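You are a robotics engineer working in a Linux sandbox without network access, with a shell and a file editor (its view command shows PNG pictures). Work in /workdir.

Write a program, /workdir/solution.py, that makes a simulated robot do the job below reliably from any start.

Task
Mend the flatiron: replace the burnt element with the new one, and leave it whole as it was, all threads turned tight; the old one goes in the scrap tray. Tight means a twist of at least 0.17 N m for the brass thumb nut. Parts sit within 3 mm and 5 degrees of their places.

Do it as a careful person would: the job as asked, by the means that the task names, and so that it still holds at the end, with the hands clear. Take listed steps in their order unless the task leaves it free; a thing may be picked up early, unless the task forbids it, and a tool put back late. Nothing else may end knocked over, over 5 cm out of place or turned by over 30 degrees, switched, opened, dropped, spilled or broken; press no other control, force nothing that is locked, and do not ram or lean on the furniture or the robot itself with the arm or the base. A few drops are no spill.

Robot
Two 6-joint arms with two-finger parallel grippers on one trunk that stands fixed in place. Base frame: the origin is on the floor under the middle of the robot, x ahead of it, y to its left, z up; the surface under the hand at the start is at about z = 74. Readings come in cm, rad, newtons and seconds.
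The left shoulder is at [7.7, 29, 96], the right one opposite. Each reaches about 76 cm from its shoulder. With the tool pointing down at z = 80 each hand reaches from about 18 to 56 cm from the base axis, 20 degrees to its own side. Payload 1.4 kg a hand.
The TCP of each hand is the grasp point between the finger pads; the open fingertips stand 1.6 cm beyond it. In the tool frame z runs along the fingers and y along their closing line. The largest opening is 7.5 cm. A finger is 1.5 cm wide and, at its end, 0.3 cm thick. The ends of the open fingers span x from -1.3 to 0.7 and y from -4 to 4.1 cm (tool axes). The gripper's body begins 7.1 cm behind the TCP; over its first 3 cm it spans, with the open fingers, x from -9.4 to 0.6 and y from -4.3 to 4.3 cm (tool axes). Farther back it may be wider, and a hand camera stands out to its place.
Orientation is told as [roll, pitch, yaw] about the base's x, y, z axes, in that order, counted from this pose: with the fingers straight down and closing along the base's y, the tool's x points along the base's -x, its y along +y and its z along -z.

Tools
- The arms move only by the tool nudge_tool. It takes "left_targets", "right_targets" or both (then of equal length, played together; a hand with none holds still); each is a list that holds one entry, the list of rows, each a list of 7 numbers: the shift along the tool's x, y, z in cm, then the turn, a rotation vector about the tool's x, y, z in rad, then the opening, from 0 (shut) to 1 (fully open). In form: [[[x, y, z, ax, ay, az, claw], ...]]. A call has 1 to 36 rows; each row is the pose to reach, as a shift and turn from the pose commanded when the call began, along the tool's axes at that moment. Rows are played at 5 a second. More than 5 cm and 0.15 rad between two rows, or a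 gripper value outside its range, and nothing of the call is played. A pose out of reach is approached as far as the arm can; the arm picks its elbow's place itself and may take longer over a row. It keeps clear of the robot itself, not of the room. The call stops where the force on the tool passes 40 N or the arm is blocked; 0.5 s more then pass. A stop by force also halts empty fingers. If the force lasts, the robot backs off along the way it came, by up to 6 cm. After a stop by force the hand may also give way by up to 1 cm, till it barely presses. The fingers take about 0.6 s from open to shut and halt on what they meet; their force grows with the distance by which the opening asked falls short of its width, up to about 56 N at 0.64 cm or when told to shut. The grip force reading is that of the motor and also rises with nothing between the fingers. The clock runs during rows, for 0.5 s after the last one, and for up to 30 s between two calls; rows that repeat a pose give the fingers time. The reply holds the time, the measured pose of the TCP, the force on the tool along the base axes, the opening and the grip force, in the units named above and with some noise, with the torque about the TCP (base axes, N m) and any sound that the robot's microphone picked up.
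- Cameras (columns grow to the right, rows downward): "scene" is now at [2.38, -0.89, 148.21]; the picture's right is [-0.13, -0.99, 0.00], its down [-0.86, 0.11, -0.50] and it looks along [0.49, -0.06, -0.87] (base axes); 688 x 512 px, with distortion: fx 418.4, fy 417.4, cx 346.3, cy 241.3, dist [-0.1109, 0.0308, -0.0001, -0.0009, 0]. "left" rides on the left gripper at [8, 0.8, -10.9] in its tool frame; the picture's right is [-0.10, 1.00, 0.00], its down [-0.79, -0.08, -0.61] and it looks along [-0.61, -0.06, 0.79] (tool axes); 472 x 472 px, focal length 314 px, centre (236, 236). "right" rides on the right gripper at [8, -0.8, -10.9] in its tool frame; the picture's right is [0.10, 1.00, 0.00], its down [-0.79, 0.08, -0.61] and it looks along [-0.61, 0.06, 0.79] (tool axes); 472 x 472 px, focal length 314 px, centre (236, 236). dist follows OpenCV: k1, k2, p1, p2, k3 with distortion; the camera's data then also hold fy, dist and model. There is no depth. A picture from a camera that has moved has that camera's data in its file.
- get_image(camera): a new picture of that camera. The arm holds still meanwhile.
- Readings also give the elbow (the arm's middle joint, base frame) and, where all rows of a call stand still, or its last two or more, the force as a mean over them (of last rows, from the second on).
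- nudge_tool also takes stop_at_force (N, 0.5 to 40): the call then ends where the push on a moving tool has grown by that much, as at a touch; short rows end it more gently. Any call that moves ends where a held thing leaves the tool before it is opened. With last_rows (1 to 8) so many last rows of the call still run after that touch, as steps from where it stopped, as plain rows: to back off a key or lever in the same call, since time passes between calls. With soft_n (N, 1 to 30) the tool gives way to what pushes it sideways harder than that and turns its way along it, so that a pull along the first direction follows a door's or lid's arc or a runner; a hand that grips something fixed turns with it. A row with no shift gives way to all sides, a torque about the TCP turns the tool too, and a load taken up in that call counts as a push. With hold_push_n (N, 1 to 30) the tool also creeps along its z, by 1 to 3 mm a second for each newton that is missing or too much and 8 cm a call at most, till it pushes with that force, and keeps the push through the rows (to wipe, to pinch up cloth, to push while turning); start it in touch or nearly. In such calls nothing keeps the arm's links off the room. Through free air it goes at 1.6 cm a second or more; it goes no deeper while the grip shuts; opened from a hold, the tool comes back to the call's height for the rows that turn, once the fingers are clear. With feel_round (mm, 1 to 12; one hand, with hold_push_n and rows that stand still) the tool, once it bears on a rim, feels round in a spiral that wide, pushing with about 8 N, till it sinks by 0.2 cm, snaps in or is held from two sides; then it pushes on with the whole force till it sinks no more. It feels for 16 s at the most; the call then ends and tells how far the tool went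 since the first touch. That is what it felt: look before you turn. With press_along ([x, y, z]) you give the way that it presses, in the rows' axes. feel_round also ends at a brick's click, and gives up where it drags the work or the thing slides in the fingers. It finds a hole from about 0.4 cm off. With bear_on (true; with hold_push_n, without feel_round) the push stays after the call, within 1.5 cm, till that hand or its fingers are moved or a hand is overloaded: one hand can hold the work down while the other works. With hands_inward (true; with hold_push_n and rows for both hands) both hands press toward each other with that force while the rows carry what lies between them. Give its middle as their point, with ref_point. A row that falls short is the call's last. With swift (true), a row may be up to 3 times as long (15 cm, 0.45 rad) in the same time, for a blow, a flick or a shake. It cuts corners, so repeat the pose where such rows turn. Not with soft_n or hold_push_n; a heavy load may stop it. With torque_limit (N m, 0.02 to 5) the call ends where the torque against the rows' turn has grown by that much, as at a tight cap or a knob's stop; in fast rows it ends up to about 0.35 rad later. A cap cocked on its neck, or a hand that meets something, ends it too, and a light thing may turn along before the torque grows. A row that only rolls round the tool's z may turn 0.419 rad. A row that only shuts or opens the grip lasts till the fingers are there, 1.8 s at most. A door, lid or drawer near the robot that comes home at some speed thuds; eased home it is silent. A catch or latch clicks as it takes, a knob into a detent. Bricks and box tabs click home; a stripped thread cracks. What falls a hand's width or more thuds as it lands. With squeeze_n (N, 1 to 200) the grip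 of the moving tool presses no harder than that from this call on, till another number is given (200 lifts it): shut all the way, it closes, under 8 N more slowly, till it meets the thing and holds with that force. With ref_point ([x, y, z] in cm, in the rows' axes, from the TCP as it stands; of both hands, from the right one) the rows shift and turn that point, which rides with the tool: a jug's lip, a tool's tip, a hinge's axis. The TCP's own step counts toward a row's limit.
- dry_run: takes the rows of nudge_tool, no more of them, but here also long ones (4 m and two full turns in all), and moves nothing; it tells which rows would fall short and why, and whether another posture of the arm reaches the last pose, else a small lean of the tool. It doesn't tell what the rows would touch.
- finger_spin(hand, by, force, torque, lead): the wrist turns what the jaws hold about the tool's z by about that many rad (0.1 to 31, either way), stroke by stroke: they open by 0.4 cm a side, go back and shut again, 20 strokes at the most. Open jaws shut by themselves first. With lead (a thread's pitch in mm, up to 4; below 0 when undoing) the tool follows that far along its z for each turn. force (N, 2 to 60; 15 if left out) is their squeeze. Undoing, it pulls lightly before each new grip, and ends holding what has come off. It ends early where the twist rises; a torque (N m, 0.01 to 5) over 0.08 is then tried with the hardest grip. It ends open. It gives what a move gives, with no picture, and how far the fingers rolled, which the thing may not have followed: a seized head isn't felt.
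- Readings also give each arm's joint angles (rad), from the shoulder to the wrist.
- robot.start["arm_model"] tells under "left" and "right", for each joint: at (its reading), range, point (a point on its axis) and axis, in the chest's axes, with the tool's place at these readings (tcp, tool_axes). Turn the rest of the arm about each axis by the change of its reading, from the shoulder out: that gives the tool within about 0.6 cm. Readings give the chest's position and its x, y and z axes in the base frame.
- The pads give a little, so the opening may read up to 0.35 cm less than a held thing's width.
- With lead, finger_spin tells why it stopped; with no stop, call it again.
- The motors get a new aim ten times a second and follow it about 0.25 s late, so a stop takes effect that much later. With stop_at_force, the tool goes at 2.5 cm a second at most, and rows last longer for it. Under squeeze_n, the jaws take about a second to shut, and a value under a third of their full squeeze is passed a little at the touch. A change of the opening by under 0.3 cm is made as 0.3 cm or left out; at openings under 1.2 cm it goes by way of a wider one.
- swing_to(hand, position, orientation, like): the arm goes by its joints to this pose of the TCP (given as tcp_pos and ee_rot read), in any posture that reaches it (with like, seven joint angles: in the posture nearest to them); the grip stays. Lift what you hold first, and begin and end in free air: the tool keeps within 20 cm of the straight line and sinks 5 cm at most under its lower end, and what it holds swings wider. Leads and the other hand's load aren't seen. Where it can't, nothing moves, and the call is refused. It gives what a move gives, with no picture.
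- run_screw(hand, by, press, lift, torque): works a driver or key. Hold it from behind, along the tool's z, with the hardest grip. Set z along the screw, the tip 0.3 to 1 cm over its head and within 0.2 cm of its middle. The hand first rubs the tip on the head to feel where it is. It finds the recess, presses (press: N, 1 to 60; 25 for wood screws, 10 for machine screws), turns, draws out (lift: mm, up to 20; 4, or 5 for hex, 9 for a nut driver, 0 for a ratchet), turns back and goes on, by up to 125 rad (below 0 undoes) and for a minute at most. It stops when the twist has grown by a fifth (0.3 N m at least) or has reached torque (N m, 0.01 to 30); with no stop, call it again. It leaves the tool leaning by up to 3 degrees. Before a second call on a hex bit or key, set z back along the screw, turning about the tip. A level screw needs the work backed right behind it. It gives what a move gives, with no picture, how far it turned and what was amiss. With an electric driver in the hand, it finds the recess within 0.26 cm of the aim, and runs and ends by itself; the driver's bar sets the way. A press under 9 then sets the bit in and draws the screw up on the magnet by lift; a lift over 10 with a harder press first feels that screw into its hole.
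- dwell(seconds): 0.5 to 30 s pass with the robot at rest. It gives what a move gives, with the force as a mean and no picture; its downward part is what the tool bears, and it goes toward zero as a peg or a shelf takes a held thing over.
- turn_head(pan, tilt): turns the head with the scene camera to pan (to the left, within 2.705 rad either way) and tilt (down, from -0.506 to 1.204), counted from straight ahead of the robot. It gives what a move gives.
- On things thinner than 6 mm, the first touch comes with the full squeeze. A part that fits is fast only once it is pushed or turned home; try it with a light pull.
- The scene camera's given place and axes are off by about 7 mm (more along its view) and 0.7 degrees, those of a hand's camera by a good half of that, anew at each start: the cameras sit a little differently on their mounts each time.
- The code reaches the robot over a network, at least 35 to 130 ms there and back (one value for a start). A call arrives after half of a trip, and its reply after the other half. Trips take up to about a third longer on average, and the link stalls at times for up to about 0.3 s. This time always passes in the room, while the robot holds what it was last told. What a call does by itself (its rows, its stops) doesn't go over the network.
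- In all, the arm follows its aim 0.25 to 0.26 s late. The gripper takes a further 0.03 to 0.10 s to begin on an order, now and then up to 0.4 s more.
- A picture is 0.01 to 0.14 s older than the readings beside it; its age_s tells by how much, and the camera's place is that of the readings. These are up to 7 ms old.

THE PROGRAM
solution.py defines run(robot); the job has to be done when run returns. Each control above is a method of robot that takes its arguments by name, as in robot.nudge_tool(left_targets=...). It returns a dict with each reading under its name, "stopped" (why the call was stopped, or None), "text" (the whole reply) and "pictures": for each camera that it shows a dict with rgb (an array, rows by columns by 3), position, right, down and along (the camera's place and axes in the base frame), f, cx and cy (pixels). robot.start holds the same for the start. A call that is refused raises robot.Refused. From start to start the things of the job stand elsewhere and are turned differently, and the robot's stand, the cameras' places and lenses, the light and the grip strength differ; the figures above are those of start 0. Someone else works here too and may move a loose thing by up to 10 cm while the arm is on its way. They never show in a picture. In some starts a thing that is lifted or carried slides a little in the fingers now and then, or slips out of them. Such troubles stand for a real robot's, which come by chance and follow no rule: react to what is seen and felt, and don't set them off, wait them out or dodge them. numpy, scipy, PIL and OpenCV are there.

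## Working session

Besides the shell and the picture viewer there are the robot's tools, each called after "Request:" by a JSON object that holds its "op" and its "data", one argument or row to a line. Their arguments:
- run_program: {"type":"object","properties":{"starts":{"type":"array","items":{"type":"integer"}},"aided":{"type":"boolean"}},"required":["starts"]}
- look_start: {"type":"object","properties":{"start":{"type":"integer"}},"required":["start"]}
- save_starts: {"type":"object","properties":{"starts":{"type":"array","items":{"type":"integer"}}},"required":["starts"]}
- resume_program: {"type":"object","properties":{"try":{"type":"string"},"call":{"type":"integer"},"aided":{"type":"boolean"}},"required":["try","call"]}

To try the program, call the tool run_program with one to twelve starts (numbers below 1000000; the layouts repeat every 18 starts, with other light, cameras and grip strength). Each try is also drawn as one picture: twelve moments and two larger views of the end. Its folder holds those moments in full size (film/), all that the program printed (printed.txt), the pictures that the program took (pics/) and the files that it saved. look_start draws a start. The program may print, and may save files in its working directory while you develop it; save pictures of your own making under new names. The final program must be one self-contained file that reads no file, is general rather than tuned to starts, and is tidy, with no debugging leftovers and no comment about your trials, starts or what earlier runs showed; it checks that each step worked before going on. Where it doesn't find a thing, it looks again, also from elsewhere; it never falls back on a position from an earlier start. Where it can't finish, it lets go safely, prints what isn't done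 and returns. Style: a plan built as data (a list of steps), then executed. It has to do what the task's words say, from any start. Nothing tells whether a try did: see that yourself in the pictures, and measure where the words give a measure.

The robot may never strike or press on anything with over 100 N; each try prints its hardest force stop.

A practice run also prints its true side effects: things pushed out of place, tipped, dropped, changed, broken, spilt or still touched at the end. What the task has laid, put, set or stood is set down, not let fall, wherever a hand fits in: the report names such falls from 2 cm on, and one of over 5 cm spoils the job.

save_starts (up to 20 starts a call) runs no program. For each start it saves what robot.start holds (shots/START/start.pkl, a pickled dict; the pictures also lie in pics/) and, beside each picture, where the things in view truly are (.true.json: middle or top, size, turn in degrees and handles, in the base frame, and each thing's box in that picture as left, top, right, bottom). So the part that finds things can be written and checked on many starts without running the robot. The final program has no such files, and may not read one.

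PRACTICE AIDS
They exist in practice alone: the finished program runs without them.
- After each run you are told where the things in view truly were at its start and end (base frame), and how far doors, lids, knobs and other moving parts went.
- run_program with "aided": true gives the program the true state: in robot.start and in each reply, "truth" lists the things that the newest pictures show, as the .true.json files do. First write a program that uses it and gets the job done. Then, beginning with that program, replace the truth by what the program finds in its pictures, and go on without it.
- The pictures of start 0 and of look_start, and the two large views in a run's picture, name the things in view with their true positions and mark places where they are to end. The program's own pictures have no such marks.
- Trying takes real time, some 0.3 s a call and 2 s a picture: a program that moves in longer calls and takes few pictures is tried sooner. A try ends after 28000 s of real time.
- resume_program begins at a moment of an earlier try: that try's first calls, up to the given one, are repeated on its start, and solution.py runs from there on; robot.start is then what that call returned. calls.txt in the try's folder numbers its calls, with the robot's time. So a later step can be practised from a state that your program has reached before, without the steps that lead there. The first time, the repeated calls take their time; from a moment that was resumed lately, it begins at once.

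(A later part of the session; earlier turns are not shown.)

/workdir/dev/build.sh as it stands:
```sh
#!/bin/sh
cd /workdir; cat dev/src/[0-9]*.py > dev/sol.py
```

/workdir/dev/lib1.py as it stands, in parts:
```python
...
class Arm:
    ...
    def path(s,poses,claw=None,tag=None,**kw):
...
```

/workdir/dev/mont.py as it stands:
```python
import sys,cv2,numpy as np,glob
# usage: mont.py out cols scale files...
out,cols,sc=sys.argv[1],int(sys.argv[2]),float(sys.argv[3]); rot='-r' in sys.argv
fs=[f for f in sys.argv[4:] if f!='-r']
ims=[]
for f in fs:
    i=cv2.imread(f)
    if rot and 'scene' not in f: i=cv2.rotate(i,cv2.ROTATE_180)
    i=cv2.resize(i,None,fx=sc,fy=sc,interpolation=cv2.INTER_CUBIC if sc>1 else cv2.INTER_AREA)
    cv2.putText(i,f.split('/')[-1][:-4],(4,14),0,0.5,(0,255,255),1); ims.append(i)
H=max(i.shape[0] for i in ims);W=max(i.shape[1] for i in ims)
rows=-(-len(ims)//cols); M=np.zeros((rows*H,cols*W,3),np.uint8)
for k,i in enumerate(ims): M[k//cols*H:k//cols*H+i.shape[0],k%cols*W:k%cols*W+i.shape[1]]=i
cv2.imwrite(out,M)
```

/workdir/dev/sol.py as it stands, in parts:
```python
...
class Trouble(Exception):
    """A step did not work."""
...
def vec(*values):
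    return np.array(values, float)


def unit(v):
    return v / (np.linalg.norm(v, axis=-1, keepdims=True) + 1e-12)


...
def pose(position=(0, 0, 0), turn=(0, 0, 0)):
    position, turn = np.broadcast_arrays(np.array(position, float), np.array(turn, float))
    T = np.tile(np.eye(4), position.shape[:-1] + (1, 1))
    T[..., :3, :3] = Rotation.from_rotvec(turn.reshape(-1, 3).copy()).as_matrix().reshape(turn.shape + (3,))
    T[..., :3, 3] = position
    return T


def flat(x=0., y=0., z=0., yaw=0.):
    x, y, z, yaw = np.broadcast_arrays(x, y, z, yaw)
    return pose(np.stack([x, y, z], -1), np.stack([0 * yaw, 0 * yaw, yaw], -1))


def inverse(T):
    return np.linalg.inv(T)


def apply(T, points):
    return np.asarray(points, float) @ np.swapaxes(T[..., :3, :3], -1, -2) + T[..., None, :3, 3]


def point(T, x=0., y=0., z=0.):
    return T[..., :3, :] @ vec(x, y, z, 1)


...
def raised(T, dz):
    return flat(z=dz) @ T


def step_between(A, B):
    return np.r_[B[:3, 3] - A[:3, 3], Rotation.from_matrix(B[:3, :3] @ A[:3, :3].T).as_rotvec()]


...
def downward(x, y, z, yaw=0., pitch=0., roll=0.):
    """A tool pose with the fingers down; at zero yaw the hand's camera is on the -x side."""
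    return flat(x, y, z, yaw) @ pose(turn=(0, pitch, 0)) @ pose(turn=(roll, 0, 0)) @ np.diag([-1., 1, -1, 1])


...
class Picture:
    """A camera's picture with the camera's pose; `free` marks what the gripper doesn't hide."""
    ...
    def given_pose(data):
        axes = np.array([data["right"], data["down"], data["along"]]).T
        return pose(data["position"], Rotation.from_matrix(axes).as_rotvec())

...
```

View /workdir/view/m1.png

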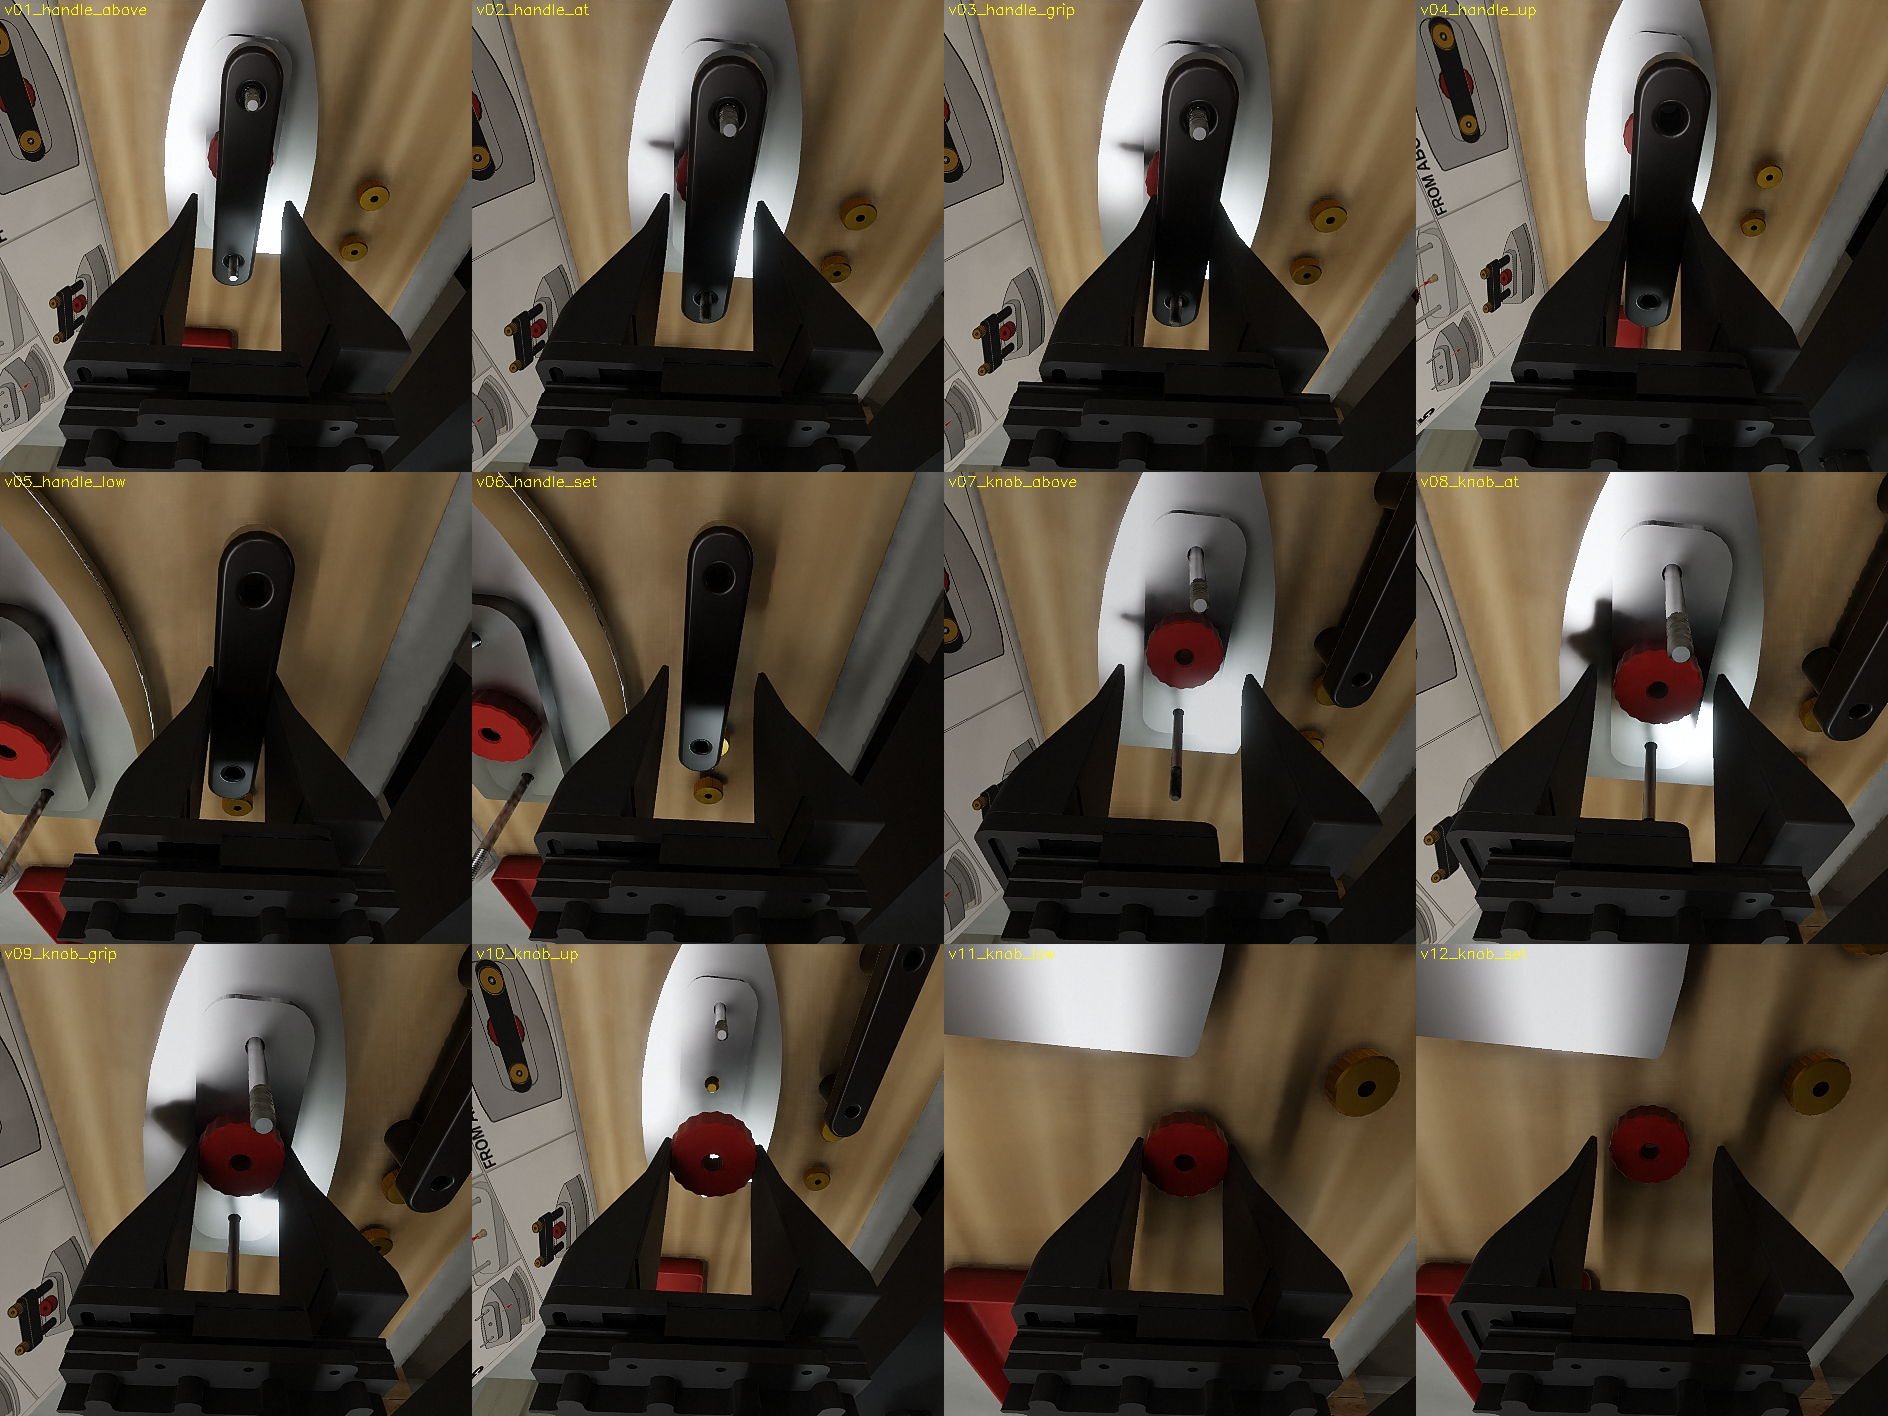

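View /workdir/view/m2.png

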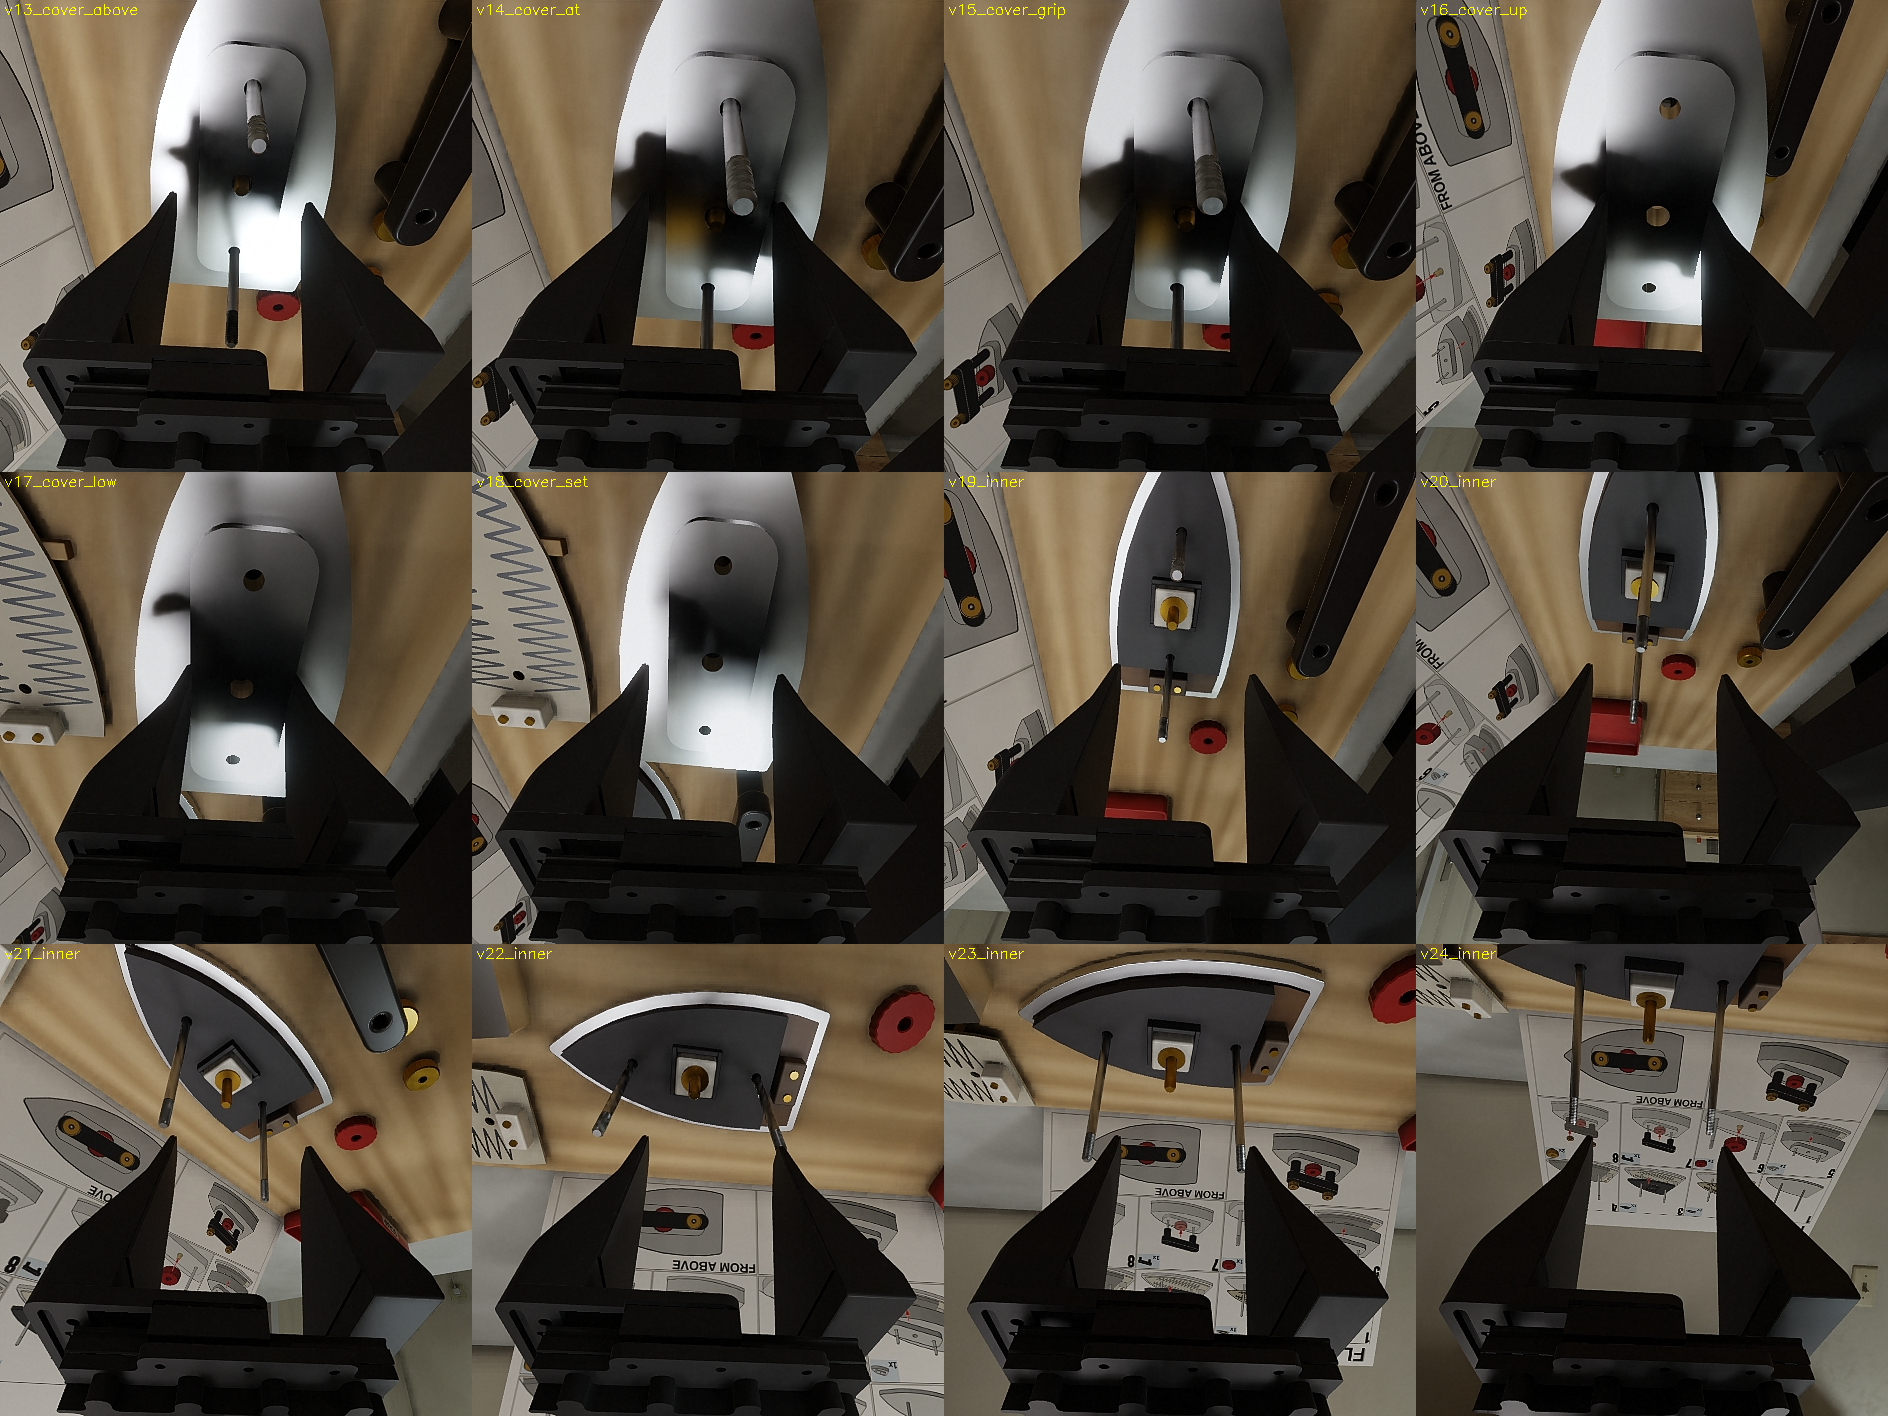

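View /workdir/view/m3.png

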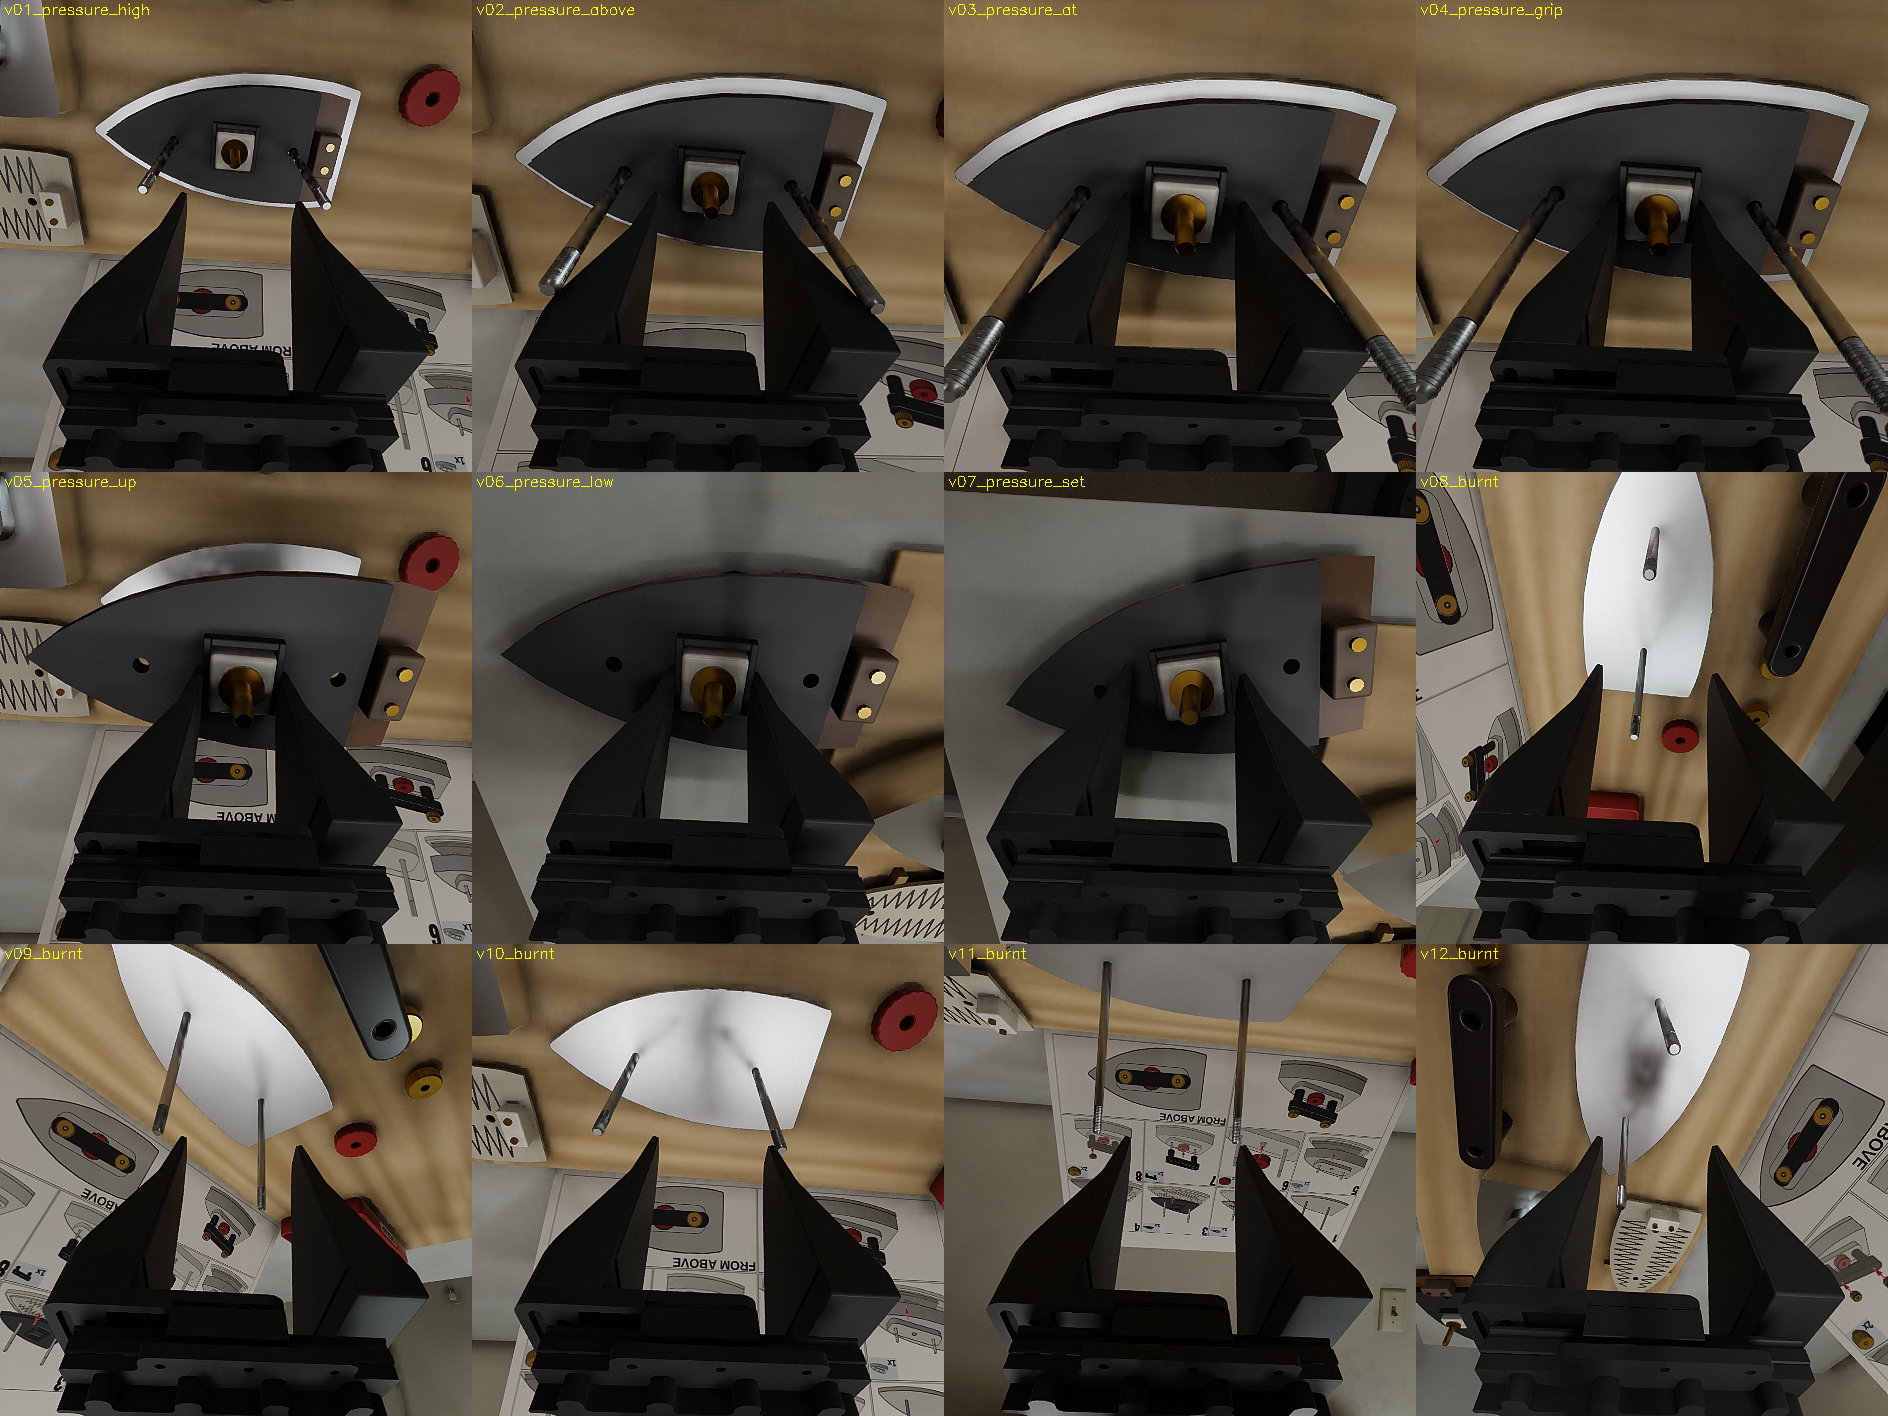

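```bash
cd /workdir; mkdir -p view/s; for i in $(seq 0 17); do python3 - <<E
import pickle,cv2
d=pickle.load(open('shots/$i/start.pkl','rb')); cv2.imwrite('view/s/scene%02d.png'%$i,d['pictures']['scene']['rgb'][...,::-1])
E
done; python3 dev/mont.py view/m1.png 5 0.55 view/s/*.png; sed -n 1,60p dev/e3.py
```

```text
def run(robot):
    L=Arm(robot,'left'); A=Arm(robot,'right'); K={n:Kin(robot.start,n) for n in ('left','right')}
    rec=[]
    T={t['name']:t for t in robot.start['truth']}
    c=np.array(T['soleplate']['centre'])
    def snap(a,tag):
        o=a.pic(); rec.append(dict(arm=a.n,p=a.p,R=a.R,q=a.q,gap=a.gap,pic=o['pictures'][a.n],truth=o.get('truth'),tag=tag,cp=a.cp.copy(),cR=a.cR.copy(),F=a.F))
    def visit(a,p,R,tag=''):
        q=K[a.n].ik(p,R)
        if q is None or q[2]<0.5 or abs(q[5])>1.9 or q[3]>1.45: return False
        a.go(p,R,hold=2); snap(a,tag); return True
    rng=np.random.default_rng(1)
    L.go([25,38,100])
    for a,sg in ((A,-1),(L,1)):
        n=0
        a.go([38,10*sg,95],down(0,-.2))
        while n<26:
            p=np.array([rng.uniform(28,46),-5+sg*rng.uniform(-6,16),rng.uniform(92,97)])
            yaw=np.interp(n,[0,8,24,26],[0,-1,1,.5])*1.0+rng.normal()*.15-sg*0.15
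            n+=visit(a,p,down(yaw,rng.uniform(-.6,0.05),rng.uniform(-.25,.25)),'rand')
        p0=np.array([42,-5+5*sg,93.]); R=down(0,-.1)
        for d in np.vstack([np.eye(3),-np.eye(3)])[[0,3,1,4,2,5]]:
            a.go(p0+2*d,R); visit(a,p0,R,'back')
        for d in np.vstack([np.eye(3),-np.eye(3)])[[0,3,1,4,2,5]]:
            a.go(p0,ex(.15*d)@R); visit(a,p0,R,'backr')
        a.go([25,38*sg,100],down())
    pickle.dump((robot.start,rec),open('rec.pkl','wb'))
```

View /workdir/view/m1.png

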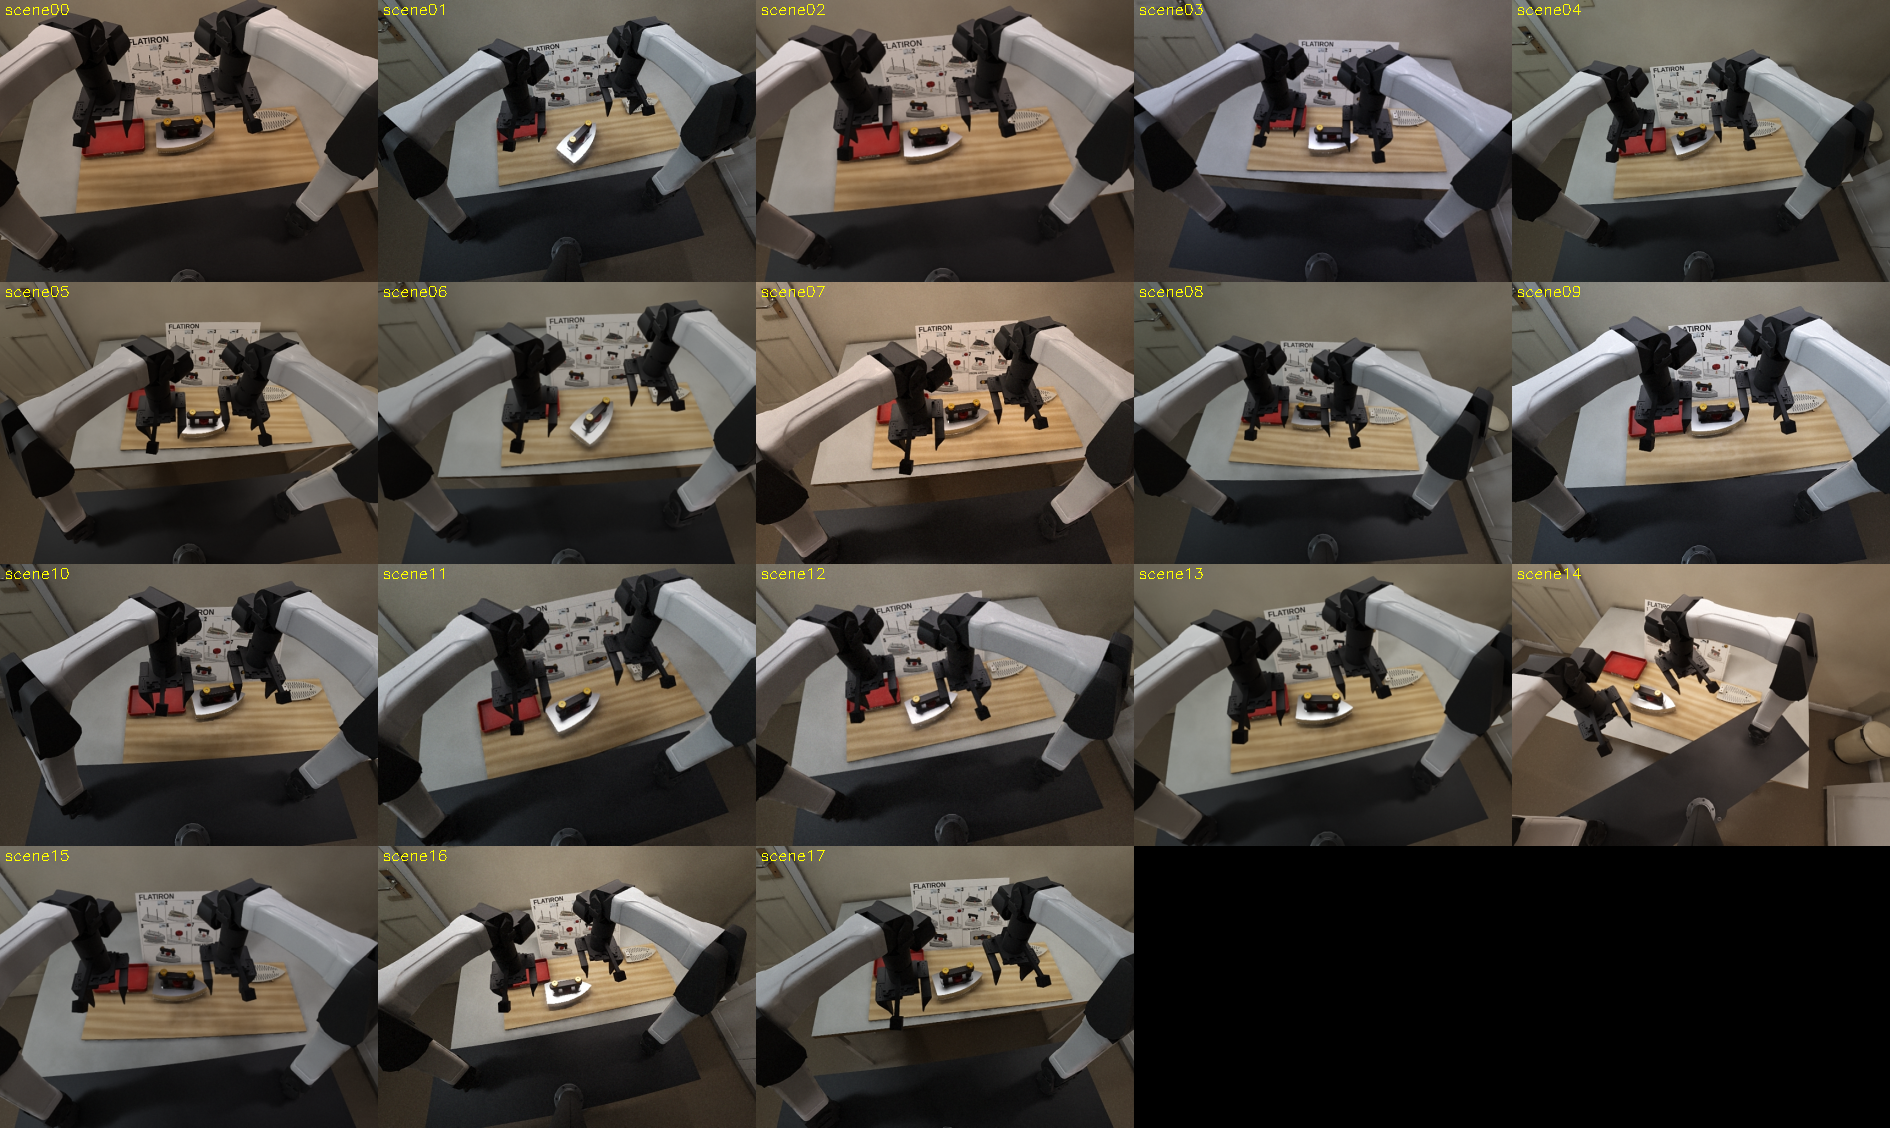

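```bash
cd /workdir; cat > dev/src/40_arm.py <<'E'

# -------------------------------------------------------------------------------------- arms

SHOULDER, UPPER_ARM, FOREARM, WRIST = 2.0, 26.4, 25.22, 7.4
LINKS = [((0, 0, 0), 2), ((SHOULDER, 0, 0), 1), ((0, 0, UPPER_ARM), 1),
         ((0, 0, FOREARM), 1), ((0, 0, WRIST), 0), ((0, 0, 0), 2)]
HAND = pose((4.4, 0, 16.63))
JOINT_LOW, JOINT_HIGH = vec(-1.5, -0.7, 0.2, -1.27, -1.5, -2.03), vec(1.5, 2.0, 2.7, 1.75, 1.5, 2.03)
SWING_PLAY = 0.0022
FULL_GAP = 7.5


class Arm:
    """One arm. `pose` is where its tool is and `aim` where it is told to be, both corrected by
    the offsets of the joints; `command` is the aim as the robot itself reckons it."""

    def __init__(self, robot, name):
        self.robot, self.name = robot, name
        self.side = 1 if name == "left" else -1
        self.base = pose(vec(*robot.start["arm_model"][name]["point"][0][:2], 0) + robot.start["chest position"])
        self.offsets, self.swing = np.zeros(6), 0.
        self.take_readings(robot.start)
        self.command, self.opening = self.reading, self.gap
        self.given_mount = inverse(self.reading) @ Picture.given_pose(robot.start["pictures"][name])
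        self.mount = self.given_mount

    def forward(self, joints):
        T = self.base
        for (shift, axis), angle in zip(LINKS, np.moveaxis(joints, -1, 0)):
            T = T @ pose(shift, np.multiply.outer(angle, np.eye(3)[axis]))
        return T @ HAND

    def joints(self, tool):
        T = inverse(self.base) @ tool @ inverse(HAND)
        swing = np.arctan2(T[..., 1, 3], T[..., 0, 3])
        T = flat(yaw=-swing) @ T
        pitch = np.arctan2(T[..., 0, 2], T[..., 2, 2]) % (2 * np.pi)
        out, up = T[..., 0, 3] - SHOULDER - WRIST * np.sin(pitch), T[..., 2, 3] - WRIST * np.cos(pitch)
        elbow = np.arccos(np.clip((out ** 2 + up ** 2 - UPPER_ARM ** 2 - FOREARM ** 2)
                                  / (2 * UPPER_ARM * FOREARM), -1, 1))
        shoulder = np.arctan2(out, up) - np.arctan2(FOREARM * np.sin(elbow), UPPER_ARM + FOREARM * np.cos(elbow))
        return np.stack([swing, shoulder, elbow, pitch - shoulder - elbow,
                         -np.arcsin(np.clip(T[..., 1, 2], -1, 1)), np.arctan2(T[..., 1, 0], T[..., 1, 1])], -1)

    def leeway(self, tool):
        """The least angle that any joint has left at a tool pose; below zero it is out of reach."""
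        joints = self.joints(tool) - self.offsets
        return np.minimum(joints - JOINT_LOW, JOINT_HIGH - joints).min(-1)

    def corrected(self, reading):
        """The true pose for a reading. The first joint has play and trails its motor."""
        joints = self.joints(reading)
        joints[0] = self.swing = np.clip(self.swing, joints[0] - SWING_PLAY, joints[0] + SWING_PLAY)
        return self.forward(joints + self.offsets)

    @property
    def aim(self):
        return self.forward(self.joints(self.command) + self.offsets)

    def take_readings(self, reply):
        self.reading = downward(*reply[self.name + "_tcp_pos"], *reply[self.name + "_ee_rot"][::-1])
        self.pose = self.corrected(self.reading)
        self.gap = reply[self.name + "_finger_gap"]
        self.force = vec(*reply[self.name + "_contact_force"])
        self.twist = reply[self.name + "_wrist_torque"][2]

    def follow(self, aims, **options):
        """Play these aims, one a row."""
        commands = self.forward(np.clip(self.joints(np.array(aims)) - self.offsets, JOINT_LOW, JOINT_HIGH))
        for first in range(0, len(commands), 36):
            batch = commands[first:first + 36]
            rows = [[*step_between(np.eye(4), inverse(self.command) @ T).tolist(), min(self.opening / FULL_GAP, 1.)]
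                    for T in batch]
            reply = self.robot.nudge_tool(**{self.name + "_targets": [rows]}, **options)
            self.take_readings(reply)
            self.command = batch[-1]
            if reply["stopped"]:
                self.command = self.reading
                raise Trouble(f"the {self.name} arm was stopped: {reply['stopped']}")

    def swing_to(self, goal):
        """Go to a pose by the joints."""
        start, end = self.joints(self.aim), self.joints(goal)
        count = int(np.abs((end - start) * [1.3, 1.3, 1, 1, 1, 1]).sum() / 0.25) + 2
        while np.any(row_sizes(self.forward(np.linspace(start, end, count))) > 1):
            count += 1
        self.follow(self.forward(np.linspace(start, end, count))[1:])

    def photograph(self):
        data = self.robot.get_image(camera=self.name)["pictures"][self.name]
        self.pose = self.corrected(Picture.given_pose(data) @ inverse(self.given_mount))
        return data


def row_sizes(poses, pace=4.):
    """The steps along a list of poses, as shares of what one row may do."""
    steps = np.array([step_between(A, B) for A, B in zip(poses, poses[1:])])
    return np.maximum(np.linalg.norm(steps[:, :3], axis=1) / pace, np.linalg.norm(steps[:, 3:], axis=1) / 0.135)
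E
sh dev/build.sh; cat > dev/t1.py <<'E'
import sys,pickle; sys.path.insert(0,'dev')
from sol import *
np.set_printoptions(precision=4,suppress=True,linewidth=200)
start,rec=pickle.load(open('runs/004_start0/rec.pkl','rb'))
class R: pass
R.start=start
for n in('left','right'):
    a=Arm(R,n); s=a.side; E=[];D=[]
    for r in rec:
        if r['arm']!=n: continue
        T=np.eye(4);T[:3,:3]=r['R'];T[:3,3]=r['p']; q=r['q'][[0,1,3,4,5,6]]
        qq=vec(-s*q[0],q[1],q[2]-.2402,q[3]+.2402,-s*(q[4]-np.pi/2),-s*q[5])
        E.append(a.joints(T)-qq); assert np.abs(a.forward(a.joints(T))-T).max()<1e-6
        D.append(step_between(a.given_mount,inverse(T)@Picture.given_pose(r['pic'])))
    print(np.mean(E,0),np.std(E,0)); print(np.mean(D,0),np.std(D,0)); print(a.given_mount)
print({k:v for k,v in rec[0]['pic'].items() if k!='rgb'})
print({k:v for k,v in start['pictures']['scene'].items() if k!='rgb'})
E
python3 dev/t1.py
```

```text
[ 0.0002  0.      0.0002 -0.0001  0.0003  0.0003] [0.0007 0.001  0.0014 0.0013 0.001  0.0009]
[ 0.0236  0.0254  0.0179 -0.0001 -0.0002  0.0002] [0.0206 0.0261 0.015  0.0011 0.0005 0.0007]
[[ -0.0978  -0.7864  -0.61     7.9674]
 [  0.9952  -0.0776  -0.0596   0.7416]
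 [ -0.0005  -0.6129   0.7902 -10.9114]
 [  0.       0.       0.       1.    ]]
[ 0.0001  0.0004 -0.0004  0.      0.0001  0.0001] [0.0007 0.001  0.0013 0.0012 0.0008 0.0009]
[-0.0237  0.0187 -0.0074  0.0001  0.0007  0.0009] [0.0296 0.0325 0.0176 0.0008 0.0006 0.0007]
[[  0.0981  -0.7856  -0.6109   8.0807]
 [  0.9952   0.0775   0.0601  -0.7581]
 [  0.0002  -0.6138   0.7895 -10.9729]
 [  0.       0.       0.       1.    ]]
{'position': array([ 25.63, -19.57,  99.73]), 'right': array([-0.0324,  0.9971, -0.0689]), 'down': array([0.5005, 0.0758, 0.8624]), 'along': array([ 0.8651, -0.0065, -0.5015]), 'f': 313.6, 'cx': 236.0, 'cy': 236.0, 'age_s': 0.082}
{'position': array([  2.38,  -0.89, 148.21]), 'right': array([-0.1256, -0.9921,  0.    ]), 'down': array([-0.8619,  0.1091, -0.4951]), 'along': array([ 0.4912, -0.0622, -0.8688]), 'f': 418.4, 'cx': 346.3, 'cy': 241.3, 'fy': 417.4, 'dist': array([-0.1109,  0.0308, -0.0001, -0.0009,  0.    ]), 'model': 'radial', 'age_s': 0.089}
```

```bash
cd /workdir; cat > dev/c1.py <<'E'

import pickle,time
def sighting(arm, target, distance, turn):
    T = turn.copy()
    ahead = arm.mount[:3, 3] + np.multiply.outer(distance, vec(-np.sin(.36), 0, np.cos(.36)))
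    T[..., :3, 3] = target - (turn[..., :3, :3] @ ahead[..., None])[..., 0]
    return T
HULL=np.array([(x,y,z) for x,z in[(0,1.6),(-9.4,-7.1),(0.6,-7.1),(10,-9),(10,-13)] for y in(-4.5,4.5)])
def rest(a):
    h=a.side*.5; a.swing_to(downward(6+22*np.cos(h),30*a.side+22*np.sin(h),100,h))
def run(robot):
    A={n:Arm(robot,n) for n in('left','right')}; rec=[]
    for a in A.values(): rest(a)
    o=robot.get_image(camera='scene'); rec.append(dict(arm='scene',pic=o['pictures']['scene'],truth=o['truth'],tag='scene'))
    T={t['name']:t for t in o['truth']}
    fr=lambda n: flat(*T[n]['centre'][:2],74.9,np.radians(T[n]['yaw']))
    board=fr('iron repair board')
    rng=np.random.default_rng(1)
    def snap(a,tag):
        d=a.photograph(); rec.append(dict(arm=a.name,pic=d,reading=a.reading,pose=a.pose,gap=a.gap,tag=tag))
    for a in A.values():
        N=6000
        turn=flat(yaw=rng.uniform(-1.6,1.6,N))@pose(turn=np.c_[rng.uniform(-.5,.5,N),rng.uniform(-.7,.2,N),np.zeros(N)])@np.diag([-1.,1,-1,1])
        C=sighting(a,point(board,0,12,2)+rng.uniform(-1,1,(N,3))*[5,8,0],rng.uniform(25,50,N),turn)
        H=apply(C,HULL); Hb=apply(inverse(board)@C,HULL)
        ok=(a.leeway(C)>.1)&(H[...,2].min(1)>91.5)&(H[...,0].min(1)>19)&(Hb[...,1].max(1)<19)&(C[:,2,3]<108)
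        C=C[ok]; Q=a.joints(C); Qn=Q/Q.std(0); ch=[0]
        while len(ch)<18: ch.append(np.argmax(np.linalg.norm(Qn[:,None]-Qn[ch],axis=2).min(1)))
        rank={c:i for i,c in enumerate(ch)}
        while ch:
            c=min(ch,key=lambda c:np.abs(Q[c]-a.joints(a.aim)).max()); ch.remove(c)
            a.swing_to(C[c]); snap(a,f'cal{rank[c]}')
        print(a.name,len(C),time.time())
        for name,z,dist,yaws in [('soleplate',6,27,(0,.8,1.5) if a.side<0 else(0,-1)),('new element' if a.side<0 else 'scrap tray',1,31,(0,-1.2*a.side))]:
            for yaw in yaws:
                p=point(fr(name),0,0,z); out=unit((p-a.base[:3,3])*[1,1,0])
                for tilt in np.arange(0,1,.05):
                    G=sighting(a,p,dist,pose(turn=np.cross(out,[0,0,1])*tilt)@downward(0,0,0,yaw))
                    G=raised(G,max(0,91-apply(G,HULL)[:,2].min()))
                    if a.leeway(G)>.1: a.swing_to(G); snap(a,name); break
        rest(a)
    o=robot.get_image(camera='scene'); rec.append(dict(arm='scene',pic=o['pictures']['scene'],truth=o['truth'],tag='scene'))
    pickle.dump((robot.start,rec),open('rec.pkl','wb'))
E
cat dev/sol.py dev/c1.py > solution.py
```

```text
(no output)
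```

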